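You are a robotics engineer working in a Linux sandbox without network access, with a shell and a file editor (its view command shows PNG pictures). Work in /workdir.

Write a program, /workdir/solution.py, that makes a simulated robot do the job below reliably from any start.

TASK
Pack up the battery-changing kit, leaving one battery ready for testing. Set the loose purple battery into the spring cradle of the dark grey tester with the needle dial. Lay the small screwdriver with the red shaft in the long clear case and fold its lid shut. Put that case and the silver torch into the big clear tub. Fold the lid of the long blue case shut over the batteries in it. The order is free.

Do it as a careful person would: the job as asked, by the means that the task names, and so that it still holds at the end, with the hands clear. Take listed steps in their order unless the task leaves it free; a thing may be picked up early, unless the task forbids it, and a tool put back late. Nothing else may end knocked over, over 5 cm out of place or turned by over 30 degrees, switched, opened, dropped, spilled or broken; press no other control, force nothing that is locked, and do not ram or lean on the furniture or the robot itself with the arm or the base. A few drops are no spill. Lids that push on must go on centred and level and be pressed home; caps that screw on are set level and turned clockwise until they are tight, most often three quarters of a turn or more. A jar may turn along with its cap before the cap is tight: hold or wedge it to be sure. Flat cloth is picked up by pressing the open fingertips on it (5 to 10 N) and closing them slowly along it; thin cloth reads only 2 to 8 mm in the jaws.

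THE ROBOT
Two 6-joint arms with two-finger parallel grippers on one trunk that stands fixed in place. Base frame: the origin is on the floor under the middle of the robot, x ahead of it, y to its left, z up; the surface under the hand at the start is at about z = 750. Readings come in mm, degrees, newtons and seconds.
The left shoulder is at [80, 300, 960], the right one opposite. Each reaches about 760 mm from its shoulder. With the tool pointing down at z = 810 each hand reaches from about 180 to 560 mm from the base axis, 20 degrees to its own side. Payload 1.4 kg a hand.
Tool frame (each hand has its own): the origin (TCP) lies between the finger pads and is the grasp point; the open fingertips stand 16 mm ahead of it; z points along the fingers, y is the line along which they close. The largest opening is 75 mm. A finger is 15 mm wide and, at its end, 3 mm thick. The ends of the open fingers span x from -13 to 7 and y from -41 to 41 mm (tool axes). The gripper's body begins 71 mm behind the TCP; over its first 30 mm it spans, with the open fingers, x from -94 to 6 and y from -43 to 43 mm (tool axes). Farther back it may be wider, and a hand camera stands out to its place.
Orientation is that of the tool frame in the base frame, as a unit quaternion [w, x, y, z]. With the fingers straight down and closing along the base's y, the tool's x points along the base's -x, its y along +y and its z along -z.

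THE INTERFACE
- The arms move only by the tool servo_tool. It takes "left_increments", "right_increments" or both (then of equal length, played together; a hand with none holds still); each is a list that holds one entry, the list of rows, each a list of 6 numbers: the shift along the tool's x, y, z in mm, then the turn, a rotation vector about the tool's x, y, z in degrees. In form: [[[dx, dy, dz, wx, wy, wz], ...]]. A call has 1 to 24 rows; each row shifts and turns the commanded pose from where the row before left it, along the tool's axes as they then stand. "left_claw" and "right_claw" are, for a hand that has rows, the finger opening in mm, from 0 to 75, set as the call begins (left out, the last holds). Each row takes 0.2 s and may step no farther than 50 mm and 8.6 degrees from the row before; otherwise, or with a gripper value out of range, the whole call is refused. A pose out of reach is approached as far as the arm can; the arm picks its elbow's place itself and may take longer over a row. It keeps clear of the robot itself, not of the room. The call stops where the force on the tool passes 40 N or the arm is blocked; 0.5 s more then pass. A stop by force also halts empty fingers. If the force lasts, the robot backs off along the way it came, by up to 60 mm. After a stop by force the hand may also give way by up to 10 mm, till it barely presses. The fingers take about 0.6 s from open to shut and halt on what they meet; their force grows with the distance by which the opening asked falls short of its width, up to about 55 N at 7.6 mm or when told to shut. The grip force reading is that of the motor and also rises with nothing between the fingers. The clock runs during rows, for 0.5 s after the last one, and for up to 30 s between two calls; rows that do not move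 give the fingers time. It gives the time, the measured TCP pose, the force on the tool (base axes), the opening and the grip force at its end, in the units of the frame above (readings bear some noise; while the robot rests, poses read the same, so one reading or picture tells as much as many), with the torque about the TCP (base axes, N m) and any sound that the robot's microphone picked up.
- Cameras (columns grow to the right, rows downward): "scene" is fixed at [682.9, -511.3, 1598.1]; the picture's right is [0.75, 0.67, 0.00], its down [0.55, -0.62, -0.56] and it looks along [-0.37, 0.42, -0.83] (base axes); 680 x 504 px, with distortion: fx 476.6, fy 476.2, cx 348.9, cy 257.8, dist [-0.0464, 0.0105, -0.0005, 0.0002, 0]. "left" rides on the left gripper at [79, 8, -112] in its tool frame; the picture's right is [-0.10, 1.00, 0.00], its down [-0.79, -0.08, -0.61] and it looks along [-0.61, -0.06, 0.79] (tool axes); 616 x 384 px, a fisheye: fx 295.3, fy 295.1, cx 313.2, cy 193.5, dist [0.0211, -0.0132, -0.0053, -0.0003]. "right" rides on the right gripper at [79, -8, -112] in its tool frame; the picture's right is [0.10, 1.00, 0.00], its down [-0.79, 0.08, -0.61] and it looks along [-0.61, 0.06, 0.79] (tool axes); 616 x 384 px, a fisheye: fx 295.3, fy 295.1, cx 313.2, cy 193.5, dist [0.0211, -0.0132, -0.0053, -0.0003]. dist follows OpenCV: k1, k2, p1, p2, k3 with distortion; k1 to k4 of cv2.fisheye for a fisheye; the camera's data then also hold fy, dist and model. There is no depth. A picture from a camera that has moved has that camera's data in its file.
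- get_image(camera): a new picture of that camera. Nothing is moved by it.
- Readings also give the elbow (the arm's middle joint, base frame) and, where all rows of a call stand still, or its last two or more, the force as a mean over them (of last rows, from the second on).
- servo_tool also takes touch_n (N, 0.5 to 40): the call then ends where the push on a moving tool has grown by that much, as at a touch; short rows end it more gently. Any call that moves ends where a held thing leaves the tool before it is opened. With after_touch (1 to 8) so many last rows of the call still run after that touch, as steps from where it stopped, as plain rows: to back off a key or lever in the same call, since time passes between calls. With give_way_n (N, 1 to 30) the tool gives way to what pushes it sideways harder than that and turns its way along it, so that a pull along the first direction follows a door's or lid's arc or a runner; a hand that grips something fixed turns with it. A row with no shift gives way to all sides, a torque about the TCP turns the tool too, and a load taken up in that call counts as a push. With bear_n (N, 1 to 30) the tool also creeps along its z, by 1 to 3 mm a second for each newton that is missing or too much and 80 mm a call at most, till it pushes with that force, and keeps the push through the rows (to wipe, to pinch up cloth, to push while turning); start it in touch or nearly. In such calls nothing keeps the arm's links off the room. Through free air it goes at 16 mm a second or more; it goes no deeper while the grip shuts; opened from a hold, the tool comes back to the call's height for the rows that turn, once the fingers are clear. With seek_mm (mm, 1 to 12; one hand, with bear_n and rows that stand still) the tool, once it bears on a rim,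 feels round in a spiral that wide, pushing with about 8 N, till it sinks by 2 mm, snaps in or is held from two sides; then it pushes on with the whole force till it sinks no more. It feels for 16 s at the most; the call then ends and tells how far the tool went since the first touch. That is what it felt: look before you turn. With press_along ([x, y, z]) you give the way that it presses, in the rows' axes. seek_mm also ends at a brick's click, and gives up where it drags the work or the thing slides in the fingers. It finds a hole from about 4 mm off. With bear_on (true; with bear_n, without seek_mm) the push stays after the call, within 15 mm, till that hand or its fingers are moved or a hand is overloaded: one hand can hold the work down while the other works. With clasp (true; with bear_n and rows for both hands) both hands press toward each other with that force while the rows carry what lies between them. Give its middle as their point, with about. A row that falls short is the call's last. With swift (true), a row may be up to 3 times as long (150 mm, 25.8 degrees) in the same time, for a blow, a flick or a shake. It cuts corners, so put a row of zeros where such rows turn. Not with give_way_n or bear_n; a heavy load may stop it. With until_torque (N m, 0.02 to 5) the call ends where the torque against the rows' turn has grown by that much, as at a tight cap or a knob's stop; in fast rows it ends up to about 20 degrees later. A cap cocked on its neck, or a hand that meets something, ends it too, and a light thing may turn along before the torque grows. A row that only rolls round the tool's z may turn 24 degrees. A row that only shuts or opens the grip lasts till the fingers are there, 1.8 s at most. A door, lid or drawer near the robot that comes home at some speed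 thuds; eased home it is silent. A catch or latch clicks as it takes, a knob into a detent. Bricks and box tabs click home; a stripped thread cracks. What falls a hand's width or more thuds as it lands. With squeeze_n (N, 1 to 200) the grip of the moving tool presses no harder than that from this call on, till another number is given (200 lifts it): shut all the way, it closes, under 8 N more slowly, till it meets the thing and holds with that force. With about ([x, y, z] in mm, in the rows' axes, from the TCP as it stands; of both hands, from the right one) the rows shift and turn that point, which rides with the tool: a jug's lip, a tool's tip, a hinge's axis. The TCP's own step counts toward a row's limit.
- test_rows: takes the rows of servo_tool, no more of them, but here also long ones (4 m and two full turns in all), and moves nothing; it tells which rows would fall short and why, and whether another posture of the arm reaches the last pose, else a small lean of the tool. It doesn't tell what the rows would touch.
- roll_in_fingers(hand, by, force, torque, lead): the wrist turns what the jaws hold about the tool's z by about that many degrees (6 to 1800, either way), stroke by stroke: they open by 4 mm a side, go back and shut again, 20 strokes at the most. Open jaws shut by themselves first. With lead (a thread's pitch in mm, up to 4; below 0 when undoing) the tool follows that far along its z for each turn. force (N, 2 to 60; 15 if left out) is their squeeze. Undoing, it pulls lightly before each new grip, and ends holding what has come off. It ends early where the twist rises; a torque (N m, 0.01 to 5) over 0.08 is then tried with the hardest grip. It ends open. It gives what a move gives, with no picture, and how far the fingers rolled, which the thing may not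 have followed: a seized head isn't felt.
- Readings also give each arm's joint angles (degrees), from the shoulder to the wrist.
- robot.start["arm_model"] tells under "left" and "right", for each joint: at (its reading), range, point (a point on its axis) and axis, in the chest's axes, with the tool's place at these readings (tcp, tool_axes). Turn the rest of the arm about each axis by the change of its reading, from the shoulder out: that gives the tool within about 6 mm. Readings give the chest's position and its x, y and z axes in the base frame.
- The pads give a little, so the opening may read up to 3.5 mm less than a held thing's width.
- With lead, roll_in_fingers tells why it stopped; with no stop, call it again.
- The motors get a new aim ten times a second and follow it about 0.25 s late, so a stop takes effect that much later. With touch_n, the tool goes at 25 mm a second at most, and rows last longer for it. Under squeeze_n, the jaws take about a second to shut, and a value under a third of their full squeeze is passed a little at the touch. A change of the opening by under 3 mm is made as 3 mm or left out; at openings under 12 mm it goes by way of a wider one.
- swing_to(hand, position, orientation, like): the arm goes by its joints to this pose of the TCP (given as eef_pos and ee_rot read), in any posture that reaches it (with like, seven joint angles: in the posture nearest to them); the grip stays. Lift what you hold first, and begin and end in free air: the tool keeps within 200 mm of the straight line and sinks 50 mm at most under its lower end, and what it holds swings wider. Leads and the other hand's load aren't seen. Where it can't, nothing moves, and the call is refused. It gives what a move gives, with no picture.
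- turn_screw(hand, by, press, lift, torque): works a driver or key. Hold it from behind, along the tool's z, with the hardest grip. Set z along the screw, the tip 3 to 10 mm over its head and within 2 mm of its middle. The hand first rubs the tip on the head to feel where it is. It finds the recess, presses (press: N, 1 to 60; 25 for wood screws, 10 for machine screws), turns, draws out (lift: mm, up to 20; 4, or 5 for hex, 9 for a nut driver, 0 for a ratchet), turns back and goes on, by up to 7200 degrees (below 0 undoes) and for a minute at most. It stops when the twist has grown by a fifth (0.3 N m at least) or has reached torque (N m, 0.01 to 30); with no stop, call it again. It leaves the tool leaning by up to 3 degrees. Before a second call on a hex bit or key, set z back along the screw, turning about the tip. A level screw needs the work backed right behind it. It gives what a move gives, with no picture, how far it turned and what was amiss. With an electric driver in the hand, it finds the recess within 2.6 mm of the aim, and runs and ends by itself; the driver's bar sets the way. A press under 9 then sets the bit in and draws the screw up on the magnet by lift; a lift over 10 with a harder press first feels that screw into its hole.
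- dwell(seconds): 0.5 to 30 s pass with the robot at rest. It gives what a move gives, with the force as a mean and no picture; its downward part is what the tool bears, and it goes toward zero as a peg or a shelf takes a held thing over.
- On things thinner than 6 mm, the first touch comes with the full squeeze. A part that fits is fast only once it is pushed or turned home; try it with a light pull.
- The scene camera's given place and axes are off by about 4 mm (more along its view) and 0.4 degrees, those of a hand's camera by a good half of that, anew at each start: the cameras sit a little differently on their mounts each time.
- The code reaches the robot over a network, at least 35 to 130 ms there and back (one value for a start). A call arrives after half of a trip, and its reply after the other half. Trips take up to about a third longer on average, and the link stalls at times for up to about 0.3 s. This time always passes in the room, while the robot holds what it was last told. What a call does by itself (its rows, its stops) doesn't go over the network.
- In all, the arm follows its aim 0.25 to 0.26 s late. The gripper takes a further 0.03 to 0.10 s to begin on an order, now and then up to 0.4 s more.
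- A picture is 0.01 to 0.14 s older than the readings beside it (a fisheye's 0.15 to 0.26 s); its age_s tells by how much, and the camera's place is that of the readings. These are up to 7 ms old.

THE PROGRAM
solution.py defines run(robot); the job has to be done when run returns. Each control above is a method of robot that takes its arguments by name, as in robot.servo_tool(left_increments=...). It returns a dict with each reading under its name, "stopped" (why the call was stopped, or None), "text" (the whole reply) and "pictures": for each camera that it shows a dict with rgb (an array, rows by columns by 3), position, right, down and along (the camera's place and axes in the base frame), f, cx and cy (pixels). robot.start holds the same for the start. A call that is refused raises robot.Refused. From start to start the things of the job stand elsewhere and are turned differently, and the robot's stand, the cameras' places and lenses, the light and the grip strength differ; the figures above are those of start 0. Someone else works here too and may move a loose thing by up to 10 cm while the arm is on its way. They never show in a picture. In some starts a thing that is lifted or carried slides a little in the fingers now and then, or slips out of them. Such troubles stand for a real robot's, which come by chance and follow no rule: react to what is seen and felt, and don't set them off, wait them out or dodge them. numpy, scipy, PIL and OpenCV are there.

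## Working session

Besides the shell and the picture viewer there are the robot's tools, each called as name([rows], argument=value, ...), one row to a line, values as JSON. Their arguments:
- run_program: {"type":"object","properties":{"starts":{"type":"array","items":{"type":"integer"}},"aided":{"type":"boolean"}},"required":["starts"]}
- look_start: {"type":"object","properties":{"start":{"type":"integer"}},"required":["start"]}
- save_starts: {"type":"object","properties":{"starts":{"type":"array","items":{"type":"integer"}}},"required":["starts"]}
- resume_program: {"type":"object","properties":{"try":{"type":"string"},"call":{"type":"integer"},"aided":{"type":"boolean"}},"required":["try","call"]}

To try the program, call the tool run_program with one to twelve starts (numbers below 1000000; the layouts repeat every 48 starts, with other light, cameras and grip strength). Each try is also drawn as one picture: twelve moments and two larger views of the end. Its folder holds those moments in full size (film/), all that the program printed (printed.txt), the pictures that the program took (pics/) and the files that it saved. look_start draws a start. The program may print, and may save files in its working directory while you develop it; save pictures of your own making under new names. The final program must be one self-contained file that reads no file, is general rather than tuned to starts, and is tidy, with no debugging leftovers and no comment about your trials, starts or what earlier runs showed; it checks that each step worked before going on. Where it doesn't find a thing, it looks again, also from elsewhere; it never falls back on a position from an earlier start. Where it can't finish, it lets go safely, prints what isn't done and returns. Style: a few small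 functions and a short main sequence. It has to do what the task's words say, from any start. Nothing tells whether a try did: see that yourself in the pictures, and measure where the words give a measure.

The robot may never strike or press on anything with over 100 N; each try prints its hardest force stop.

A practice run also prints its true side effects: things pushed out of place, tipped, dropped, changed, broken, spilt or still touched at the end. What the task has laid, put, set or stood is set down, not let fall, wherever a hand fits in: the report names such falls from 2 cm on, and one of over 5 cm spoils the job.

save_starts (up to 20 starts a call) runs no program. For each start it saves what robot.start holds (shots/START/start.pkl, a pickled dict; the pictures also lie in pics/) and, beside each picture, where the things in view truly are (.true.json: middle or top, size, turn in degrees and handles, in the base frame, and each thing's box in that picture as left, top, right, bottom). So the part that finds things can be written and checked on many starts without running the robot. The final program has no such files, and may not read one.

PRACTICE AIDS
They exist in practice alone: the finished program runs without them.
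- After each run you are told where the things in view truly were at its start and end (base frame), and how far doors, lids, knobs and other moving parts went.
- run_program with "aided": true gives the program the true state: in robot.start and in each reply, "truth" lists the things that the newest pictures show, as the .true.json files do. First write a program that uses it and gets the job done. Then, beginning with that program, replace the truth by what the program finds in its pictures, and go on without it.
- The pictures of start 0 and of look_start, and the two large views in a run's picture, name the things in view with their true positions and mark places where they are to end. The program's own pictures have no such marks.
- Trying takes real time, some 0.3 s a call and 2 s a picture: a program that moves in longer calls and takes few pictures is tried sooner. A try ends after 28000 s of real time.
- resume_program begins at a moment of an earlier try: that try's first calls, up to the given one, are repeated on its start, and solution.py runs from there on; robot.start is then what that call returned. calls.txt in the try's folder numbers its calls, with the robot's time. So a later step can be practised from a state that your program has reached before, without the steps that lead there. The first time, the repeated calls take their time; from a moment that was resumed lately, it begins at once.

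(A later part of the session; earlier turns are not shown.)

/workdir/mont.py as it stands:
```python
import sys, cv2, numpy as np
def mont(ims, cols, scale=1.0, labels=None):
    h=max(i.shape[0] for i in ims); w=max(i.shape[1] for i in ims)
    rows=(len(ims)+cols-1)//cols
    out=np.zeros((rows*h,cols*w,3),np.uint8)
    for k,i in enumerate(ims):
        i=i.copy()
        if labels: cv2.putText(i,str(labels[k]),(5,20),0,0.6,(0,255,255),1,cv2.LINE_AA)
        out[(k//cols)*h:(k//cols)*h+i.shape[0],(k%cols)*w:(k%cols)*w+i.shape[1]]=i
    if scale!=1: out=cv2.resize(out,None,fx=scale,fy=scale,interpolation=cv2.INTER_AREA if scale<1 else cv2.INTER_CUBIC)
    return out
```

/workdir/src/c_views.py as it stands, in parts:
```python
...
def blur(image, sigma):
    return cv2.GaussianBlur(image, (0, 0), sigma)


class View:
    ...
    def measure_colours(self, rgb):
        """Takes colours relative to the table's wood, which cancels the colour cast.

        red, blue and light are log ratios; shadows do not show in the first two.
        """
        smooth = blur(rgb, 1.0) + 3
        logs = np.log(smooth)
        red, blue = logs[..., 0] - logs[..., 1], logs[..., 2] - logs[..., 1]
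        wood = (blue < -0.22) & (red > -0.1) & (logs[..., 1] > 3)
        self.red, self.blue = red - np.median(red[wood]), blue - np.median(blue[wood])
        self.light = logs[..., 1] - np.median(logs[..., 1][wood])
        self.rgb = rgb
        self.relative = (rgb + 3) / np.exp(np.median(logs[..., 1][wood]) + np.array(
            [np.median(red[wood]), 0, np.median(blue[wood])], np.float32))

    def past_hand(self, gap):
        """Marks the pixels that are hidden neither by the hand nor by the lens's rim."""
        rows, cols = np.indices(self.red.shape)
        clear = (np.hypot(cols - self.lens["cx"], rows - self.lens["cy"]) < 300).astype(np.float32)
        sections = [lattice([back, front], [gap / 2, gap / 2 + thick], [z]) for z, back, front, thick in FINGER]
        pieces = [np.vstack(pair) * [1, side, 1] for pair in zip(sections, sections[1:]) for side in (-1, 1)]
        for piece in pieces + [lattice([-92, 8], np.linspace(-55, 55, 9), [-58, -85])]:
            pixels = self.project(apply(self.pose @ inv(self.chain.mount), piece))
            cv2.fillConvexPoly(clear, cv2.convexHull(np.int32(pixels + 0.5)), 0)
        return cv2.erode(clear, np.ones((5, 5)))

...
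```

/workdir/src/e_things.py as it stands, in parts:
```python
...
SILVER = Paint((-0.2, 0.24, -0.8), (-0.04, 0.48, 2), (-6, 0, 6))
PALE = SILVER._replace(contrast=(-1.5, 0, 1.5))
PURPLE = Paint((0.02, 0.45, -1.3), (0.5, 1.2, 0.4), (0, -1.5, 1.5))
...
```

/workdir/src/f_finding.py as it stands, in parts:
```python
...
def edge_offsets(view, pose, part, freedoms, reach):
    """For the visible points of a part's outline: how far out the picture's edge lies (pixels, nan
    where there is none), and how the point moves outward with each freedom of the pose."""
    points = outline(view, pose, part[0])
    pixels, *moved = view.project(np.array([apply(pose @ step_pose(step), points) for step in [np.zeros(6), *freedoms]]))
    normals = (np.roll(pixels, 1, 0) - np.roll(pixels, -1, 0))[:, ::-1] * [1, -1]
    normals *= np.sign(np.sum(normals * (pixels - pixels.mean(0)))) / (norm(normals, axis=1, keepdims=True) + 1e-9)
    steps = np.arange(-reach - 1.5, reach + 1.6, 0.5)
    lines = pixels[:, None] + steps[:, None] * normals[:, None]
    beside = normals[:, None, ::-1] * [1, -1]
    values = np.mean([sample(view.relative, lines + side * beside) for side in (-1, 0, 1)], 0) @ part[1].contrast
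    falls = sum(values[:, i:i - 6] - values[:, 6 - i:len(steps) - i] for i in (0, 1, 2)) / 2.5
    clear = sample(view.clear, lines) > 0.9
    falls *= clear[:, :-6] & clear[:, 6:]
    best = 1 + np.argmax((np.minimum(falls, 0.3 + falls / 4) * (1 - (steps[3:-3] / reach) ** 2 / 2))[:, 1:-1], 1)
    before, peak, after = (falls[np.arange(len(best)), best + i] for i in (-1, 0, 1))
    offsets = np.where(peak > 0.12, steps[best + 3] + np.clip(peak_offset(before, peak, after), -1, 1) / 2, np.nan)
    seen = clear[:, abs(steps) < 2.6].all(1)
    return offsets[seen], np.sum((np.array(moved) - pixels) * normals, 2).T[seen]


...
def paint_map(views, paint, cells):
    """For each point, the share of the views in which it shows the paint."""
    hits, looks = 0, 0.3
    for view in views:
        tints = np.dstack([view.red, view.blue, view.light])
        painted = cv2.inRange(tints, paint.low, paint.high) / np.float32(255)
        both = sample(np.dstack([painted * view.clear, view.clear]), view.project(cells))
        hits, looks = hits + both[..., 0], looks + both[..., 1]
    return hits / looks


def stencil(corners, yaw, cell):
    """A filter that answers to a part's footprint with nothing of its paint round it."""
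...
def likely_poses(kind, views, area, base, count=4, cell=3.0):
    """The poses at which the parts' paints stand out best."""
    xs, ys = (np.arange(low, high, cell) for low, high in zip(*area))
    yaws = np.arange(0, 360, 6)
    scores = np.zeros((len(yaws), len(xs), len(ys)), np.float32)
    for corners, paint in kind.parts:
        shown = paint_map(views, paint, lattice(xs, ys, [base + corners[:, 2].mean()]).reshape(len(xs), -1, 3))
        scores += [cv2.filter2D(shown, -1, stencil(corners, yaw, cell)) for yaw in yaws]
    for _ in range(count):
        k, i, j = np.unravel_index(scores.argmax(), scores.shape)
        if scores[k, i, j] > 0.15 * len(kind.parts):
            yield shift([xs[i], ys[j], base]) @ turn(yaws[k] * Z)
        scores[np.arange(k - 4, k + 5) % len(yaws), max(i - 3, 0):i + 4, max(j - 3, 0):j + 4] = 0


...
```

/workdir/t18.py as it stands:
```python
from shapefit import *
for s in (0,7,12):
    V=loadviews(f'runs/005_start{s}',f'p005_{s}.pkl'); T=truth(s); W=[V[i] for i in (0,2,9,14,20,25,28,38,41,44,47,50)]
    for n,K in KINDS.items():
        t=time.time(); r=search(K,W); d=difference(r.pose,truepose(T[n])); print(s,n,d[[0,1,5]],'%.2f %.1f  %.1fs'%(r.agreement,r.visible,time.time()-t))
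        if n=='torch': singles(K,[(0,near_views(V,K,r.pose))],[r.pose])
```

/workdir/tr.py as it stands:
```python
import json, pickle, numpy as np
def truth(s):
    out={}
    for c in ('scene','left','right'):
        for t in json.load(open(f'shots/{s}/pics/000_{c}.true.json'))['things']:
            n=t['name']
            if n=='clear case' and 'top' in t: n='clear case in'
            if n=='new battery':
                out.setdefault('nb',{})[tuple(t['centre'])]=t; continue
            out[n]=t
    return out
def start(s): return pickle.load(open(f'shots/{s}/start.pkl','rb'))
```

View /workdir/v/a1.png

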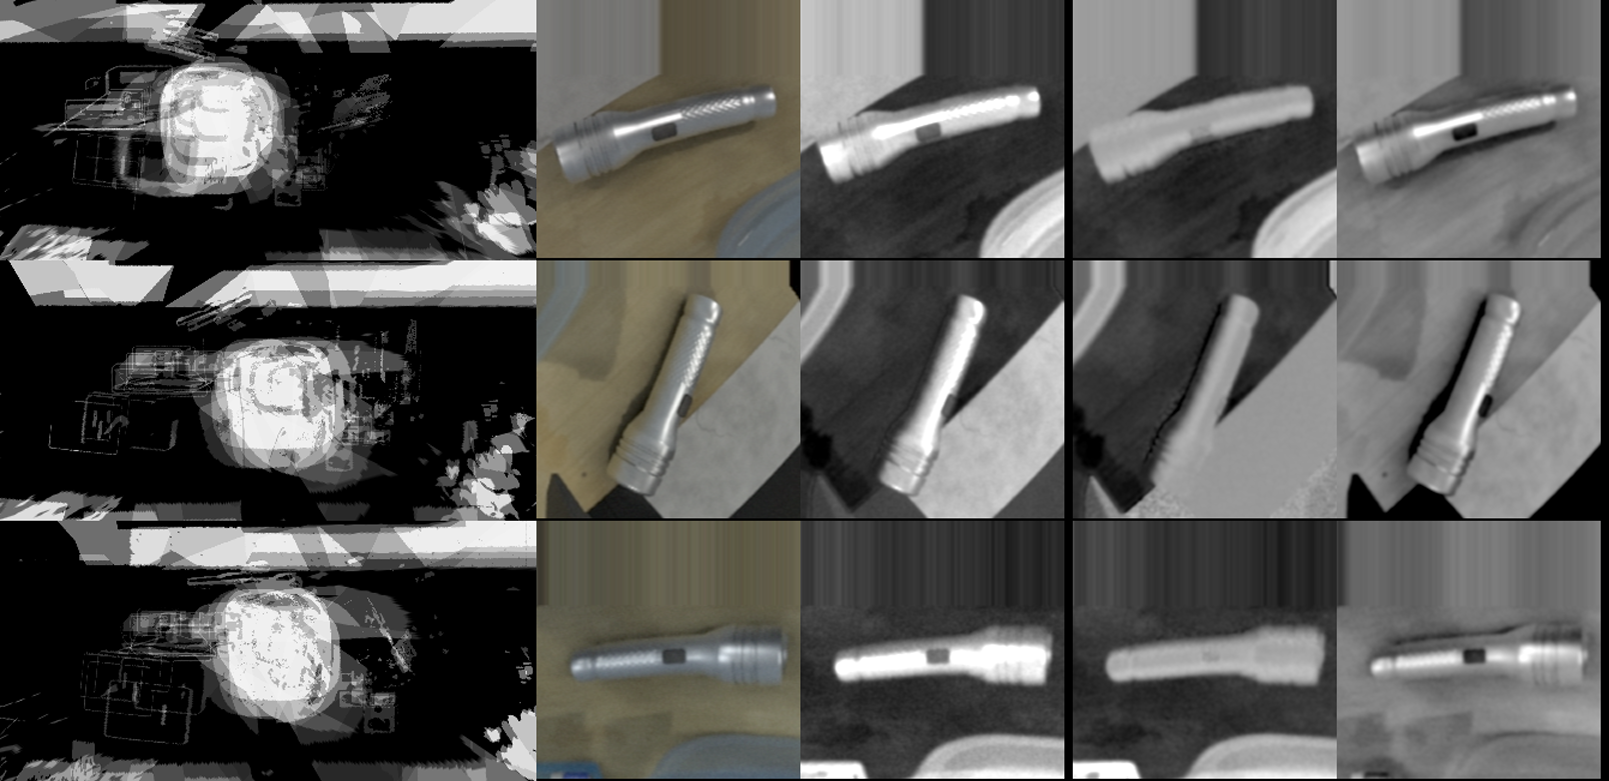

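```bash
cd /workdir; python - <<'E'
import re
p='/workdir/src/e_things.py'; s=open(p).read()
s=re.sub(r"(Paint\(\(.*\), \(.*\), \([^()]*)\)\)",r"\1, 0))",s)
s=s.replace("(-6, 0, 6, 0)","(0, 0, 0, 1.5)").replace("(-1.5, 0, 1.5)","(-1.5, 0, 1.5, 0)")
open(p,'w').write(s)
p='/workdir/src/c_views.py'; s=open(p).read()
a=s.index("        smooth = blur(rgb, 1.0) + 3"); b=s.index("    def past_hand")
s=s[:a]+'''        logs = np.log(blur(rgb, 1.0) + 3)
        tints = np.dstack([logs[..., 0] - logs[..., 1], logs[..., 2] - logs[..., 1], logs[..., 1]])
        wood = np.median(tints[cv2.inRange(tints, (-0.1, -1, 3), (0.4, -0.22, 6)) > 0], 0)
        self.tints = tints - wood
        self.red, self.blue, self.light = np.moveaxis(self.tints, 2, 0)
        relative = (rgb + 3) / np.exp(wood[2] + np.float32([wood[0], 0, wood[1]]))
        self.rgb, self.channels = rgb, np.dstack([relative, self.blue - self.red])

'''+s[b:]
open(p,'w').write(s)
p='/workdir/src/f_finding.py'; s=open(p).read()
s=s.replace("view.relative","view.channels").replace("        tints = np.dstack([view.red, view.blue, view.light])\n","").replace("cv2.inRange(tints,","cv2.inRange(view.tints,")
s=s.replace("cv2.filter2D(shown, -1, stencil(corners, yaw, cell))","cv2.filter2D(shown, -1, stencil(corners, yaw, cell), borderType=cv2.BORDER_REPLICATE)")
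s=s.replace("max(i - 3, 0):i + 4, max(j - 3, 0):j + 4] = 0","max(i - span, 0):i + span + 1, max(j - span, 0):j + span + 1] = 0").replace("    for _ in range(count):\n","    span = int(np.ptp(kind.bulk[:, 1]) / 4 / cell) + 2\n    for _ in range(count):\n")
open(p,'w').write(s)
E
python t18.py
```

```text
0 doubtful battery [-5.86  3.25  0.38] 0.90 4.0  0.6s
0 tester cradle [-5.97  3.95  0.01] 0.96 3.7  1.0s
0 small screwdriver [-3.56  3.27  0.43] 0.95 3.1  0.7s
0 torch [-4.26  5.37  0.2 ] 0.62 3.9  0.7s
  single views: rms [2.5  1.95 1.19] max [5.8  3.99 3.04] agree [0.4  0.44 0.56]
0 clear plastic tub [-6.47  2.07 -0.35] 0.71 2.4  0.7s
0 clear case [-5.32  3.07  0.88] 0.78 2.6  1.1s
0 blue case [-3.7   3.3   0.41] 0.83 2.6  1.2s
7 doubtful battery [-3.52 -2.01  0.13] 0.81 4.0  0.6s
7 tester cradle [-3.76 -2.03 -0.2 ] 0.92 3.9  1.0s
7 small screwdriver [-3.51 -2.79  1.16] 0.90 3.3  0.7s
7 torch [ -52.12 -398.84  -21.45] 0.34 1.4  0.7s
  single views: rms [10.74  5.3   2.79] max [18.37  9.9   5.4 ] agree [0.11 0.25 0.28]
7 clear plastic tub [-343.22 -554.09   -4.85] 0.34 1.0  0.7s
7 clear case [-3.99 -2.11  0.5 ] 0.82 1.6  1.2s
7 blue case [-3.8  -3.19  0.06] 0.77 3.2  1.1s
12 doubtful battery [ 5.07  1.25 -0.3 ] 0.85 4.0  0.6s
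12 tester cradle [ 3.84  2.16 -0.21] 0.92 3.8  1.0s
12 small screwdriver [ 2.87  2.91 -0.  ] 0.93 4.0  0.7s
12 torch [4.05 0.52 0.7 ] 0.54 3.3  0.8s
  single views: rms [1.8  1.17 0.65] max [3.65 2.   1.5 ] agree [0.48 0.58 0.62]
12 clear plastic tub [  2.51   1.7  179.66] 0.62 2.8  0.7s
12 clear case [ 3.28  1.74 -0.17] 0.76 3.1  1.2s
12 blue case [4.33 1.44 0.11] 0.74 3.3  1.1s
```

```bash
cd /workdir; ls; ls src runs; wc -l src/*.py dev.py
```

```text
ba.py
boxcal.py
dev.py
ex1.py
ex2.py
ex3.py
ex4.py
ex_base.py
fit2.py
fitk.py
geo.py
kin.py
mont.py
o1.txt
o2.txt
orth.py
p005_0.pkl
p005_12.pkl
p005_7.pkl
p006.pkl
pics
reba.py
runs
shapefit.py
shots
solution.py
src
start0
t1.py
t10.py
t11.py
t12.py
t13.py
t14.py
t15.py
t16.py
t17.py
t18.py
t19.py
t2.py
t3.py
t4.py
t5.py
t6.py
t7.py
t8.py
t9.py
tr.py
v
runs:
004_start1
005_start0
005_start12
005_start7
006_start15
007_start20

src:
a_geometry.py
b_chain.py
c_views.py
d_room.py
e_things.py
f_finding.py
   90 src/a_geometry.py
   81 src/b_chain.py
  186 src/c_views.py
   97 src/d_room.py
   78 src/e_things.py
  106 src/f_finding.py
   62 dev.py
  700 total
```

```bash
cd /workdir; cat src/a_geometry.py src/b_chain.py
```

```text
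"""Packs up the battery-changing kit and leaves one battery in the tester.

Lengths are in mm, angles in degrees, poses are 4 x 4 matrices in the base frame.
"""
import itertools
from typing import NamedTuple

import cv2
import numpy as np
from scipy import sparse
from scipy.optimize import least_squares, minimize
from scipy.spatial import cKDTree
from scipy.spatial.transform import Rotation

TABLE = 750.0
X, Y, Z = np.eye(3)
inv, norm = np.linalg.inv, np.linalg.norm


class Trouble(Exception):
    """A step did not work out; the message says how."""


# ---------------------------------------------------------------- geometry

def turn(vector):
    """The pose that turns by a rotation vector."""
    result = np.eye(4)
    result[:3, :3] = cv2.Rodrigues(np.radians(np.asarray(vector, float)))[0]
    return result


def shift(vector):
    result = np.eye(4)
    result[:3, 3] = vector
    return result


def step_pose(step):
    return shift(step[:3]) @ turn(step[3:])


def angles(pose):
    """The rotation vector of a pose."""
    return np.degrees(Rotation.from_matrix(pose[:3, :3]).as_rotvec())


def difference(pose, other):
    """The shift and the turn, along the base's axes, that lead from other to pose."""
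    return np.r_[pose[:3, 3] - other[:3, 3], angles(pose[:3, :3] @ other[:3, :3].T)]


def nudged(pose, change):
    """The pose after a shift and a turn along the base's axes; undoes difference."""
    result = turn(change[3:]) @ pose
    result[:3, 3] = pose[:3, 3] + change[:3]
    return result


def frame(axes, origin):
    u, _, v = np.linalg.svd(np.array(axes, float).T)
    result = shift(origin)
    result[:3, :3] = u @ v
    return result


def apply(pose, points):
    return np.asarray(points) @ pose[:3, :3].T + pose[:3, 3]


def flat_pose(x, y, yaw):
    """The pose of a thing that lies on the table."""
    return shift([x, y, TABLE]) @ turn(yaw * Z)


def heading(vector):
    return np.degrees(np.arctan2(vector[1], vector[0]))


def lattice(xs, ys, zs):
    return np.stack(np.meshgrid(xs, ys, zs, indexing="ij"), -1).reshape(-1, 3).astype(float)


def between(start, end, pace, turn_pace=6.0):
    """Poses on the straight line from start to end, the last one being end."""
    change = difference(end, start)
    count = int(np.ceil(max(norm(change[:3]) / pace, norm(change[3:]) / turn_pace, 1)))
    return [nudged(start, change * (i + 1) / count) for i in range(count)]


# ---------------------------------------------------------------- the arm's model

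class Chain:
    """One arm's kinematics, as read from the motors and as it truly stands.

    errors holds the joints' zero errors (6), the camera's shift and turn on its mount (6)
    and the shift and lean of the arm's foot (6).
    """
    ERROR_SPREAD = np.array([1, 1, 1, 3, 2, 2, 3, 3, 3, 0.3, 0.3, 0.3, 10, 10, 6, 0.5, 1, 0.1])
    SAG = np.array([0, 0.04, 0.13, 0.55, 0.8, 0])       # degrees for each N m
    MASSES = np.array([0, 1.3, 1.0, 0.35, 0.35, 0.7])   # kg, of the link after each joint
    PLAY = np.array([0.1, 0.04, 0, 0, 0.05, 0.04])      # degrees that a link trails its motor

    def __init__(self, start, side):
        model = start["arm_model"][side]
        chest = frame(start["chest axes"], start["chest position"])
        self.used = [i for i, axis in enumerate(model["axis"]) if np.any(axis)]
        self.home = np.array(model["at"])[self.used]
        self.limits = np.array(model["range"])[self.used]
        self.points = apply(chest, np.array(model["point"])[self.used])
        self.axes = np.array(model["axis"])[self.used] @ chest[:3, :3].T
        self.axes /= norm(self.axes, axis=1, keepdims=True)
        self.tool = chest @ frame(model["tool_axes"], model["tcp"])
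        self.mount = inv(self.tool) @ camera_pose(start["pictures"][side])
        self.errors = np.zeros(18)

    def forward(self, joints):
        """The tool's pose and each joint's point and axis."""
        pose, points, axes = np.eye(4), [], []
        for point, axis, angle in zip(self.points, self.axes, joints - self.home):
            points.append(pose[:3, :3] @ point + pose[:3, 3])
            axes.append(pose[:3, :3] @ axis)
            link = turn(axis * angle)
            link[:3, 3] = point - link[:3, :3] @ point
            pose = pose @ link
        return pose @ self.tool, np.array(points), np.array(axes)

    def inverse(self, pose, seed):
        """The joint angles nearest to seed that give the pose, and how far they miss it."""
        joints, weight = np.array(seed, float), np.array([1, 1, 1, 200, 200, 200])
        for _ in range(30):
            now, points, axes = self.forward(joints)
            turn_left = cv2.Rodrigues(pose[:3, :3] @ now[:3, :3].T)[0].ravel()
            miss = np.r_[pose[:3, 3] - now[:3, 3], turn_left] * weight
            if norm(miss) < 0.02:
                break
            slope = np.vstack([np.cross(axes, now[:3, 3] - points).T, axes.T]) * weight[:, None]
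            step = np.degrees(np.linalg.solve(slope.T @ slope + 9 * np.eye(6), slope.T @ miss))
            joints = np.clip(joints + step / max(1, abs(step).max() / 25), *self.limits.T)
        return joints, norm(miss)

    def sag(self, joints):
        """How far each joint gives under the arm's own weight."""
        tool, points, axes = self.forward(joints)
        centres = np.array([points[0], points[1:3].mean(0), points[2:4].mean(0), points[3],
                            points[4], apply(tool, [-43, 0, -90])])
        moments = [self.MASSES[i:] @ (centres[i:] - points[i]) for i in range(6)]
        return self.SAG * np.sum(np.cross(moments, -0.00981 * Z) * axes, 1)

    def lean(self, errors):
        return shift(self.points[0]) @ step_pose(errors[12:]) @ shift(-self.points[0])

    def true_pose(self, links, errors):
        """The tool's true pose; links are the motors' angles with sag and play added."""
        return self.lean(errors) @ self.forward(links + errors[:6])[0]

    def true_camera(self, links, errors):
        return self.true_pose(links, errors) @ step_pose(errors[6:12]) @ self.mount

    def motors_for(self, pose, seed=None):
        """The motors' angles that truly give the pose, or None where it is out of reach."""
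        wrist = apply(pose, [-44, 0, -166]) - self.points[0]
        if norm(wrist) > 640:
            return None
        if seed is None:
            roll = (heading(-pose[:3, 0]) - heading(wrist) + 180) % 360 - 180
            seed = [heading(wrist), 40, 90, 30, 90, roll]
        links, miss = self.inverse(inv(self.lean(self.errors)) @ pose, seed)
        motors = links - self.errors[:6] - self.sag(links)
        spare = np.minimum(motors - self.limits[:, 0], self.limits[:, 1] - motors)
        return motors if miss < 0.2 and spare.min() > 2 and motors[2] > 42 else None
```

```bash
cd /workdir; cat src/c_views.py src/d_room.py
```

```text
# ---------------------------------------------------------------- pictures

def camera_pose(picture):
    return frame([picture["right"], picture["down"], picture["along"]], picture["position"])


def sample(image, pixels, border=0):
    """The image's values at an array of pixels of any shape."""
    flat = pixels.reshape(-1, 2).astype(np.float32)
    padded = np.pad(flat, ((0, -len(flat) % 1024), (0, 0))).reshape(-1, 1024, 2)
    values = cv2.remap(image, padded, None, cv2.INTER_LINEAR, borderValue=(border,) * 4)
    return values.reshape(-1, *image.shape[2:])[:len(flat)].reshape(pixels.shape[:-1] + image.shape[2:])


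def blur(image, sigma):
    return cv2.GaussianBlur(image, (0, 0), sigma)


class View:
    """A picture with the best estimate of where it was taken from."""

    def __init__(self, picture, chain=None, links=None, gap=75):
        self.lens, self.chain, self.links = picture, chain, links
        self.pose = self.given = camera_pose(picture)
        self.own_error = np.zeros(6)
        self.grain = None
        self.measure_colours(np.asarray(picture["rgb"], np.float32))
        self.clear = self.past_hand(gap) if chain else np.ones_like(self.red)

    def measure_colours(self, rgb):
        """Takes colours relative to the table's wood, which cancels the colour cast.

        red, blue and light are log ratios; shadows do not show in the first two.
        """
        logs = np.log(blur(rgb, 1.0) + 3)
        tints = np.dstack([logs[..., 0] - logs[..., 1], logs[..., 2] - logs[..., 1], logs[..., 1]])
        wood = np.median(tints[cv2.inRange(tints, (-0.1, -1, 3), (0.4, -0.22, 6)) > 0], 0)
        self.tints = tints - wood
        self.red, self.blue, self.light = np.moveaxis(self.tints, 2, 0)
        relative = (rgb + 3) / np.exp(wood[2] + np.float32([wood[0], 0, wood[1]]))
        self.rgb, self.channels = rgb, np.dstack([relative, self.blue - self.red])

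    def past_hand(self, gap):
        """Marks the pixels that are hidden neither by the hand nor by the lens's rim."""
        rows, cols = np.indices(self.red.shape)
        clear = (np.hypot(cols - self.lens["cx"], rows - self.lens["cy"]) < 300).astype(np.float32)
        sections = [lattice([back, front], [gap / 2, gap / 2 + thick], [z]) for z, back, front, thick in FINGER]
        pieces = [np.vstack(pair) * [1, side, 1] for pair in zip(sections, sections[1:]) for side in (-1, 1)]
        for piece in pieces + [lattice([-92, 8], np.linspace(-55, 55, 9), [-58, -85])]:
            pixels = self.project(apply(self.pose @ inv(self.chain.mount), piece))
            cv2.fillConvexPoly(clear, cv2.convexHull(np.int32(pixels + 0.5)), 0)
        return cv2.erode(clear, np.ones((5, 5)))

    def project(self, points):
        x, y, z = np.moveaxis(apply(inv(self.pose), points), -1, 0)
        k, radius = self.lens["dist"], np.hypot(x, y) + 1e-9
        if self.lens.get("model") == "fisheye":
            angle = np.arctan2(radius, z).clip(0, 1.5)
            scale = angle * np.polyval([k[3], k[2], k[1], k[0], 1], angle ** 2) / radius
            u, v = x * scale, y * scale
        else:
            x, y = x / np.maximum(z, radius / 2), y / np.maximum(z, radius / 2)
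            square = x * x + y * y
            scale = np.polyval([k[4], k[1], k[0], 1], square)
            u = x * scale + 2 * k[2] * x * y + k[3] * (square + 2 * x * x)
            v = y * scale + 2 * k[3] * x * y + k[2] * (square + 2 * y * y)
        return np.stack([self.lens["f"] * u + self.lens["cx"], self.lens["fy"] * v + self.lens["cy"]], -1)


# ---------------------------------------------------------------- calibration on the table's grain

CELL = 1.5
TABLE_CELLS = lattice(np.arange(160, 900, CELL), np.arange(-800, 800, CELL), [TABLE]).reshape(-1, 1067, 3)


def map_grain(view):
    """Lays the wood's fine pattern out on the table's plane, leaving out things and shadows' edges."""
    grey = np.log(view.rgb.mean(2) + 8)
    smooth = blur(grey, 2.0)
    edge = np.hypot(cv2.Sobel(smooth, -1, 1, 0), cv2.Sobel(smooth, -1, 0, 1)) / 8 > 0.025
    wood = (abs(blur(view.red, 1.5)) < 0.16) & (abs(blur(view.blue, 1.5) + 0.18) < 0.3) & (view.light > -1.3)
    wood = cv2.erode((wood & ~edge) * view.clear, np.ones((5, 5)))
    pixels, offsets = view.project(TABLE_CELLS), TABLE_CELLS - view.pose[:3, 3]
    steep = norm(offsets[..., :2], axis=-1) < 2 * (view.pose[2, 3] - TABLE)
    mask = ((sample(wood, pixels) > 0.9) & steep).astype(np.float32)
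    values = sample(grey, pixels) * mask
    fine, coarse = (blur(values, s / CELL) / (blur(mask, s / CELL) + 1e-4) for s in (1.3, 6))
    view.grain = np.tanh((fine - coarse) / 0.025) * mask, cv2.blur(mask, (41, 41)), view.pose


def peak_offset(before, peak, after):
    return (after - before) / (2 * (2 * peak - before - after) + 1e-9)


def match_grain(one, other, reach, half=20):
    """Pairs of rays, each in its camera's axes, that meet the same patch of the table."""
    (first, first_cover, first_pose), (second, second_cover, second_pose) = one.grain, other.grain
    cells = int(reach / CELL)
    rim, pairs = half + cells, []
    shared = (first_cover > 0.65) & (second_cover > 0.5)
    for i, j in np.argwhere(shared[rim:-rim:half, rim:-rim:half]) * half + rim:
        scores = cv2.matchTemplate(second[i - rim:i + rim + 1, j - rim:j + rim + 1],
                                   first[i - half:i + half + 1, j - half:j + half + 1], cv2.TM_CCORR_NORMED)
        _, best, _, (col, row) = cv2.minMaxLoc(scores)
        if best > 0.35 and 0 < row < 2 * cells and 0 < col < 2 * cells:
            moved = [row - cells + peak_offset(*scores[row - 1:row + 2, col]),
                     col - cells + peak_offset(*scores[row, col - 1:col + 2]), 0]
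            pairs.append([apply(inv(first_pose), TABLE_CELLS[i, j]),
                          apply(inv(second_pose), TABLE_CELLS[i, j] + CELL * np.array(moved))])
    return np.reshape(pairs, (-1, 2, 3))


def meet_table(poses, rays):
    """Where rays meet the table, and how that moves with a shift and a turn of their camera."""
    along = np.einsum("nij,nj->ni", poses[:, :3, :3], rays)
    along *= ((TABLE - poses[:, 2, 3]) / along[:, 2])[:, None]
    by_shift = np.concatenate([np.tile(np.eye(2), (len(rays), 1, 1)), -along[:, :2, None] / along[:, 2:, None]], 2)
    by_turn = np.radians(np.cross(along[:, None], by_shift))
    return (poses[:, :3, 3] + along)[:, :2], np.concatenate([by_shift, by_turn], 2)


class Calibration:
    """Finds the arms' errors and the cameras' true poses that make all pictures agree on the table."""
    OWN_SPREAD = {"scene": np.array([5, 5, 5, 0.4, 0.4, 0.4]), "hand": np.array([0.5, 0.5, 0.5, 0.1, 0.1, 0.1])}

    def __init__(self, chains):
        self.chains, self.views, self.matches = chains, [], {}

    def place(self, view):
        base = view.chain.true_camera(view.links, view.chain.errors) if view.chain else view.given
        view.pose = nudged(base, view.own_error)

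    def begin(self, views):
        self.views = list(views)
        for reach in (54, 24, 9):
            for view in self.views:
                self.place(view)
                map_grain(view)
            self.matches = {(i, j): match_grain(views[i], views[j], reach)
                            for i, j in itertools.combinations(range(len(views)), 2)}
            self.solve(np.geomspace(reach / 2, max(1, reach / 15), 8))

    def add(self, view):
        self.place(view)
        map_grain(view)
        overlaps = [np.sum((view.grain[1] > 0.65) & (old.grain[1] > 0.5)) for old in self.views]
        for j in np.argsort(overlaps)[-6:]:
            self.matches[len(self.views), j] = match_grain(view, self.views[j], 9)
        self.views.append(view)
        self.solve([3, 1.5, 1])

    def pose_slopes(self):
        """How each view's pose changes with the unknowns: the arms' errors, then each view's own."""
        count = len(self.views)
        slopes = np.hstack([np.zeros((6 * count, 36)), np.eye(6 * count)])
        for i, view in enumerate(self.views):
            if view.chain:
                chain, column = view.chain, 18 * self.chains.index(view.chain)
                poses = [chain.true_camera(view.links, chain.errors + e) for e in 0.01 * np.eye(19, 18)]
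                slopes[6 * i:6 * i + 6, column:column + 18] = np.transpose(
                    [difference(pose, poses[-1]) / 0.01 for pose in poses[:-1]])
        return slopes

    def solve(self, tolerances):
        rays = np.concatenate(list(self.matches.values()))
        owners = np.repeat(list(self.matches), [len(m) for m in self.matches.values()], 0)
        columns = np.broadcast_to(6 * owners[:, None, :, None] + np.arange(6), (len(rays), 2, 2, 6)).ravel()
        spreads = np.concatenate([chain.ERROR_SPREAD for chain in self.chains] +
                                 [self.OWN_SPREAD["hand" if view.chain else "scene"] for view in self.views])
        slopes = self.pose_slopes()
        for tolerance in tolerances:
            poses = np.array([view.pose for view in self.views])
            (a, by_a), (b, by_b) = (meet_table(poses[owners[:, k]], rays[:, k]) for k in (0, 1))
            weight = 1 / (1 + np.sum((a - b) ** 2, 1) / tolerance ** 2) / max(tolerance / 2, 1)
            entries = np.stack([by_a, -by_b], 2) * weight[:, None, None, None]
            jacobian = sparse.csr_matrix((entries.ravel(), (np.arange(2 * len(rays)).repeat(12), columns)),
                                         (2 * len(rays), len(slopes)))
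            state = np.concatenate([c.errors for c in self.chains] + [v.own_error for v in self.views])
            normal = slopes.T @ (jacobian.T @ jacobian).toarray() @ slopes + np.diag(spreads ** -2.0)
            pull = slopes.T @ (jacobian.T @ ((a - b) * weight[:, None]).ravel()) + state / spreads ** 2
            state -= np.linalg.solve(normal, pull)
            for chain, errors in zip(self.chains, state[:36].reshape(2, 18)):
                chain.errors = errors
            for view, error in zip(self.views, state[36:].reshape(-1, 6)):
                view.own_error = error
                self.place(view)
# ---------------------------------------------------------------- shapes and room to move

DOWN = np.diag([-1.0, 1, -1, 1])
FREE_AIR = TABLE + 140
AMPLE = 16.0
FINGER = np.array([                 # sections along the tool's z: z, x from, x to, thickness
    (16, -5, 5, 3), (0, -21, 6, 5.5), (-20, -41, 7, 11), (-34, -60, 8, 16), (-43, -92, 9, 22), (-62, -92, 10, 22)])
FINGER_MARKS = np.array([[5.3, -39.3, 12.5], [5.3, 39.3, 12.5]])


def block(low, high, spacing=6.0):
    """Points that fill a box."""
    return lattice(*(np.linspace(a, b, int(np.ceil((b - a) / spacing)) + 1) for a, b in zip(low, high)))


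def rounded_square(half_x, half_y, z, count=150):
    around = np.linspace(0, 2 * np.pi, count, endpoint=False)
    x, y = np.cos(around), np.sin(around)
    return np.c_[half_x * x, half_y * y, 0 * x] / (x ** 4 + y ** 4)[:, None] ** 0.25 + z * Z


def balls(points, radius=0.0):
    return np.c_[points, np.full(len(points), radius)]


def hand_shape(gap):
    """The hand as balls in the tool's frame: rows of x, y, z and radius."""
    finger = []
    for z in range(16, -63, -6):
        back, front, thickness = (np.interp(-z, -FINGER[:, 0], FINGER[:, i]) for i in (1, 2, 3))
        finger.append(lattice(np.linspace(back, front, int((front - back) / 10) + 2),
                              [gap / 2, gap / 2 + thickness], [z]))
    finger = np.vstack(finger)
    return np.vstack([balls(finger), balls(finger * [1, -1, 1]),
                      balls(block((-87, -41, -68), (3, 41, -68), 10), 8),
                      balls(block((-20, 0, -118), (70, 0, -118), 10), 10),
                      [[80, 0, -118, 22], [-44, 0, -105, 34], [-82, 0, -88, 22],
                       [-44, 0, -175, 70], [-44, 0, -240, 50]]])


def lowest(pose, shape):
    return np.min(apply(pose, shape[:, :3])[:, 2] - shape[:, 3])


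class Room:
    """What a hand has to keep clear of: the table, the beam that bears the arms and the given points."""
    BEAM = np.vstack([block((160, -430, 796), (160, 430, 860)), block((60, -430, 860), (160, 430, 860), 8)])

    def __init__(self, clouds):
        self.tree = cKDTree(np.vstack([self.BEAM, *clouds]))

    def clearance(self, poses, shape):
        points = np.array([apply(pose, shape[:, :3]) for pose in poses])
        free = np.where(shape[:, 2] < -25, points[..., 2] - TABLE, np.inf)
        for part in (shape[:, 3] <= 10, shape[:, 3] > 10):
            nearest = self.tree.query(points[:, part], distance_upper_bound=AMPLE + shape[part, 3].max())[0]
            free[:, part] = np.minimum(free[:, part], nearest)
        return np.min(free - shape[:, 3])


class Route(NamedTuple):
    """A way down from free air: its top, a pose just short of the goal, and the goal."""
    score: float
    top: np.ndarray = None
    near: np.ndarray = None
    goal: np.ndarray = None


def route_to(chain, goal, shape, room, way=None):
    """The roomiest way down to a pose; its last leg runs along way, or else along the fingers."""
    near = shift(-25 * (goal[:3, 2] if way is None else way)) @ goal
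    clearance = room.clearance(between(near, goal, 9) + [near], shape)
    best, motors = Route(-np.inf), chain.motors_for(goal) if clearance > 0 else None
    if motors is None or chain.motors_for(near, motors) is None:
        return best
    outward = np.append((goal[:2, 3] - chain.points[0, :2]) / norm(goal[:2, 3] - chain.points[0, :2]), 0)
    for back, tip in ((0, 0), (30, 0), (0, 12), (30, 12), (70, 0), (70, 12), (0, 24), (-30, 0)):
        top = nudged(near, np.r_[-back * outward, tip * np.cross(outward, Z)])
        top[2, 3] += FREE_AIR - lowest(top, shape)
        if chain.motors_for(top, motors) is not None:
            score = min(clearance, room.clearance(between(near, top, 9), shape), AMPLE)
            best = max(best, Route(score, top, near, goal), key=lambda route: route.score)
            if score >= min(clearance, AMPLE):
                break
    return best


def best_of(options, rate):
    """Rates options, given as (cost, option) pairs, cheapest first, and gives the best after costs."""
    best = Route(-np.inf)
    for cost, option in sorted(options, key=lambda pair: pair[0]):
        if AMPLE - cost <= best.score:
            break
        rated = rate(option)
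        if rated.score - cost > best.score:
            best = rated._replace(score=rated.score - cost)
    return best
```

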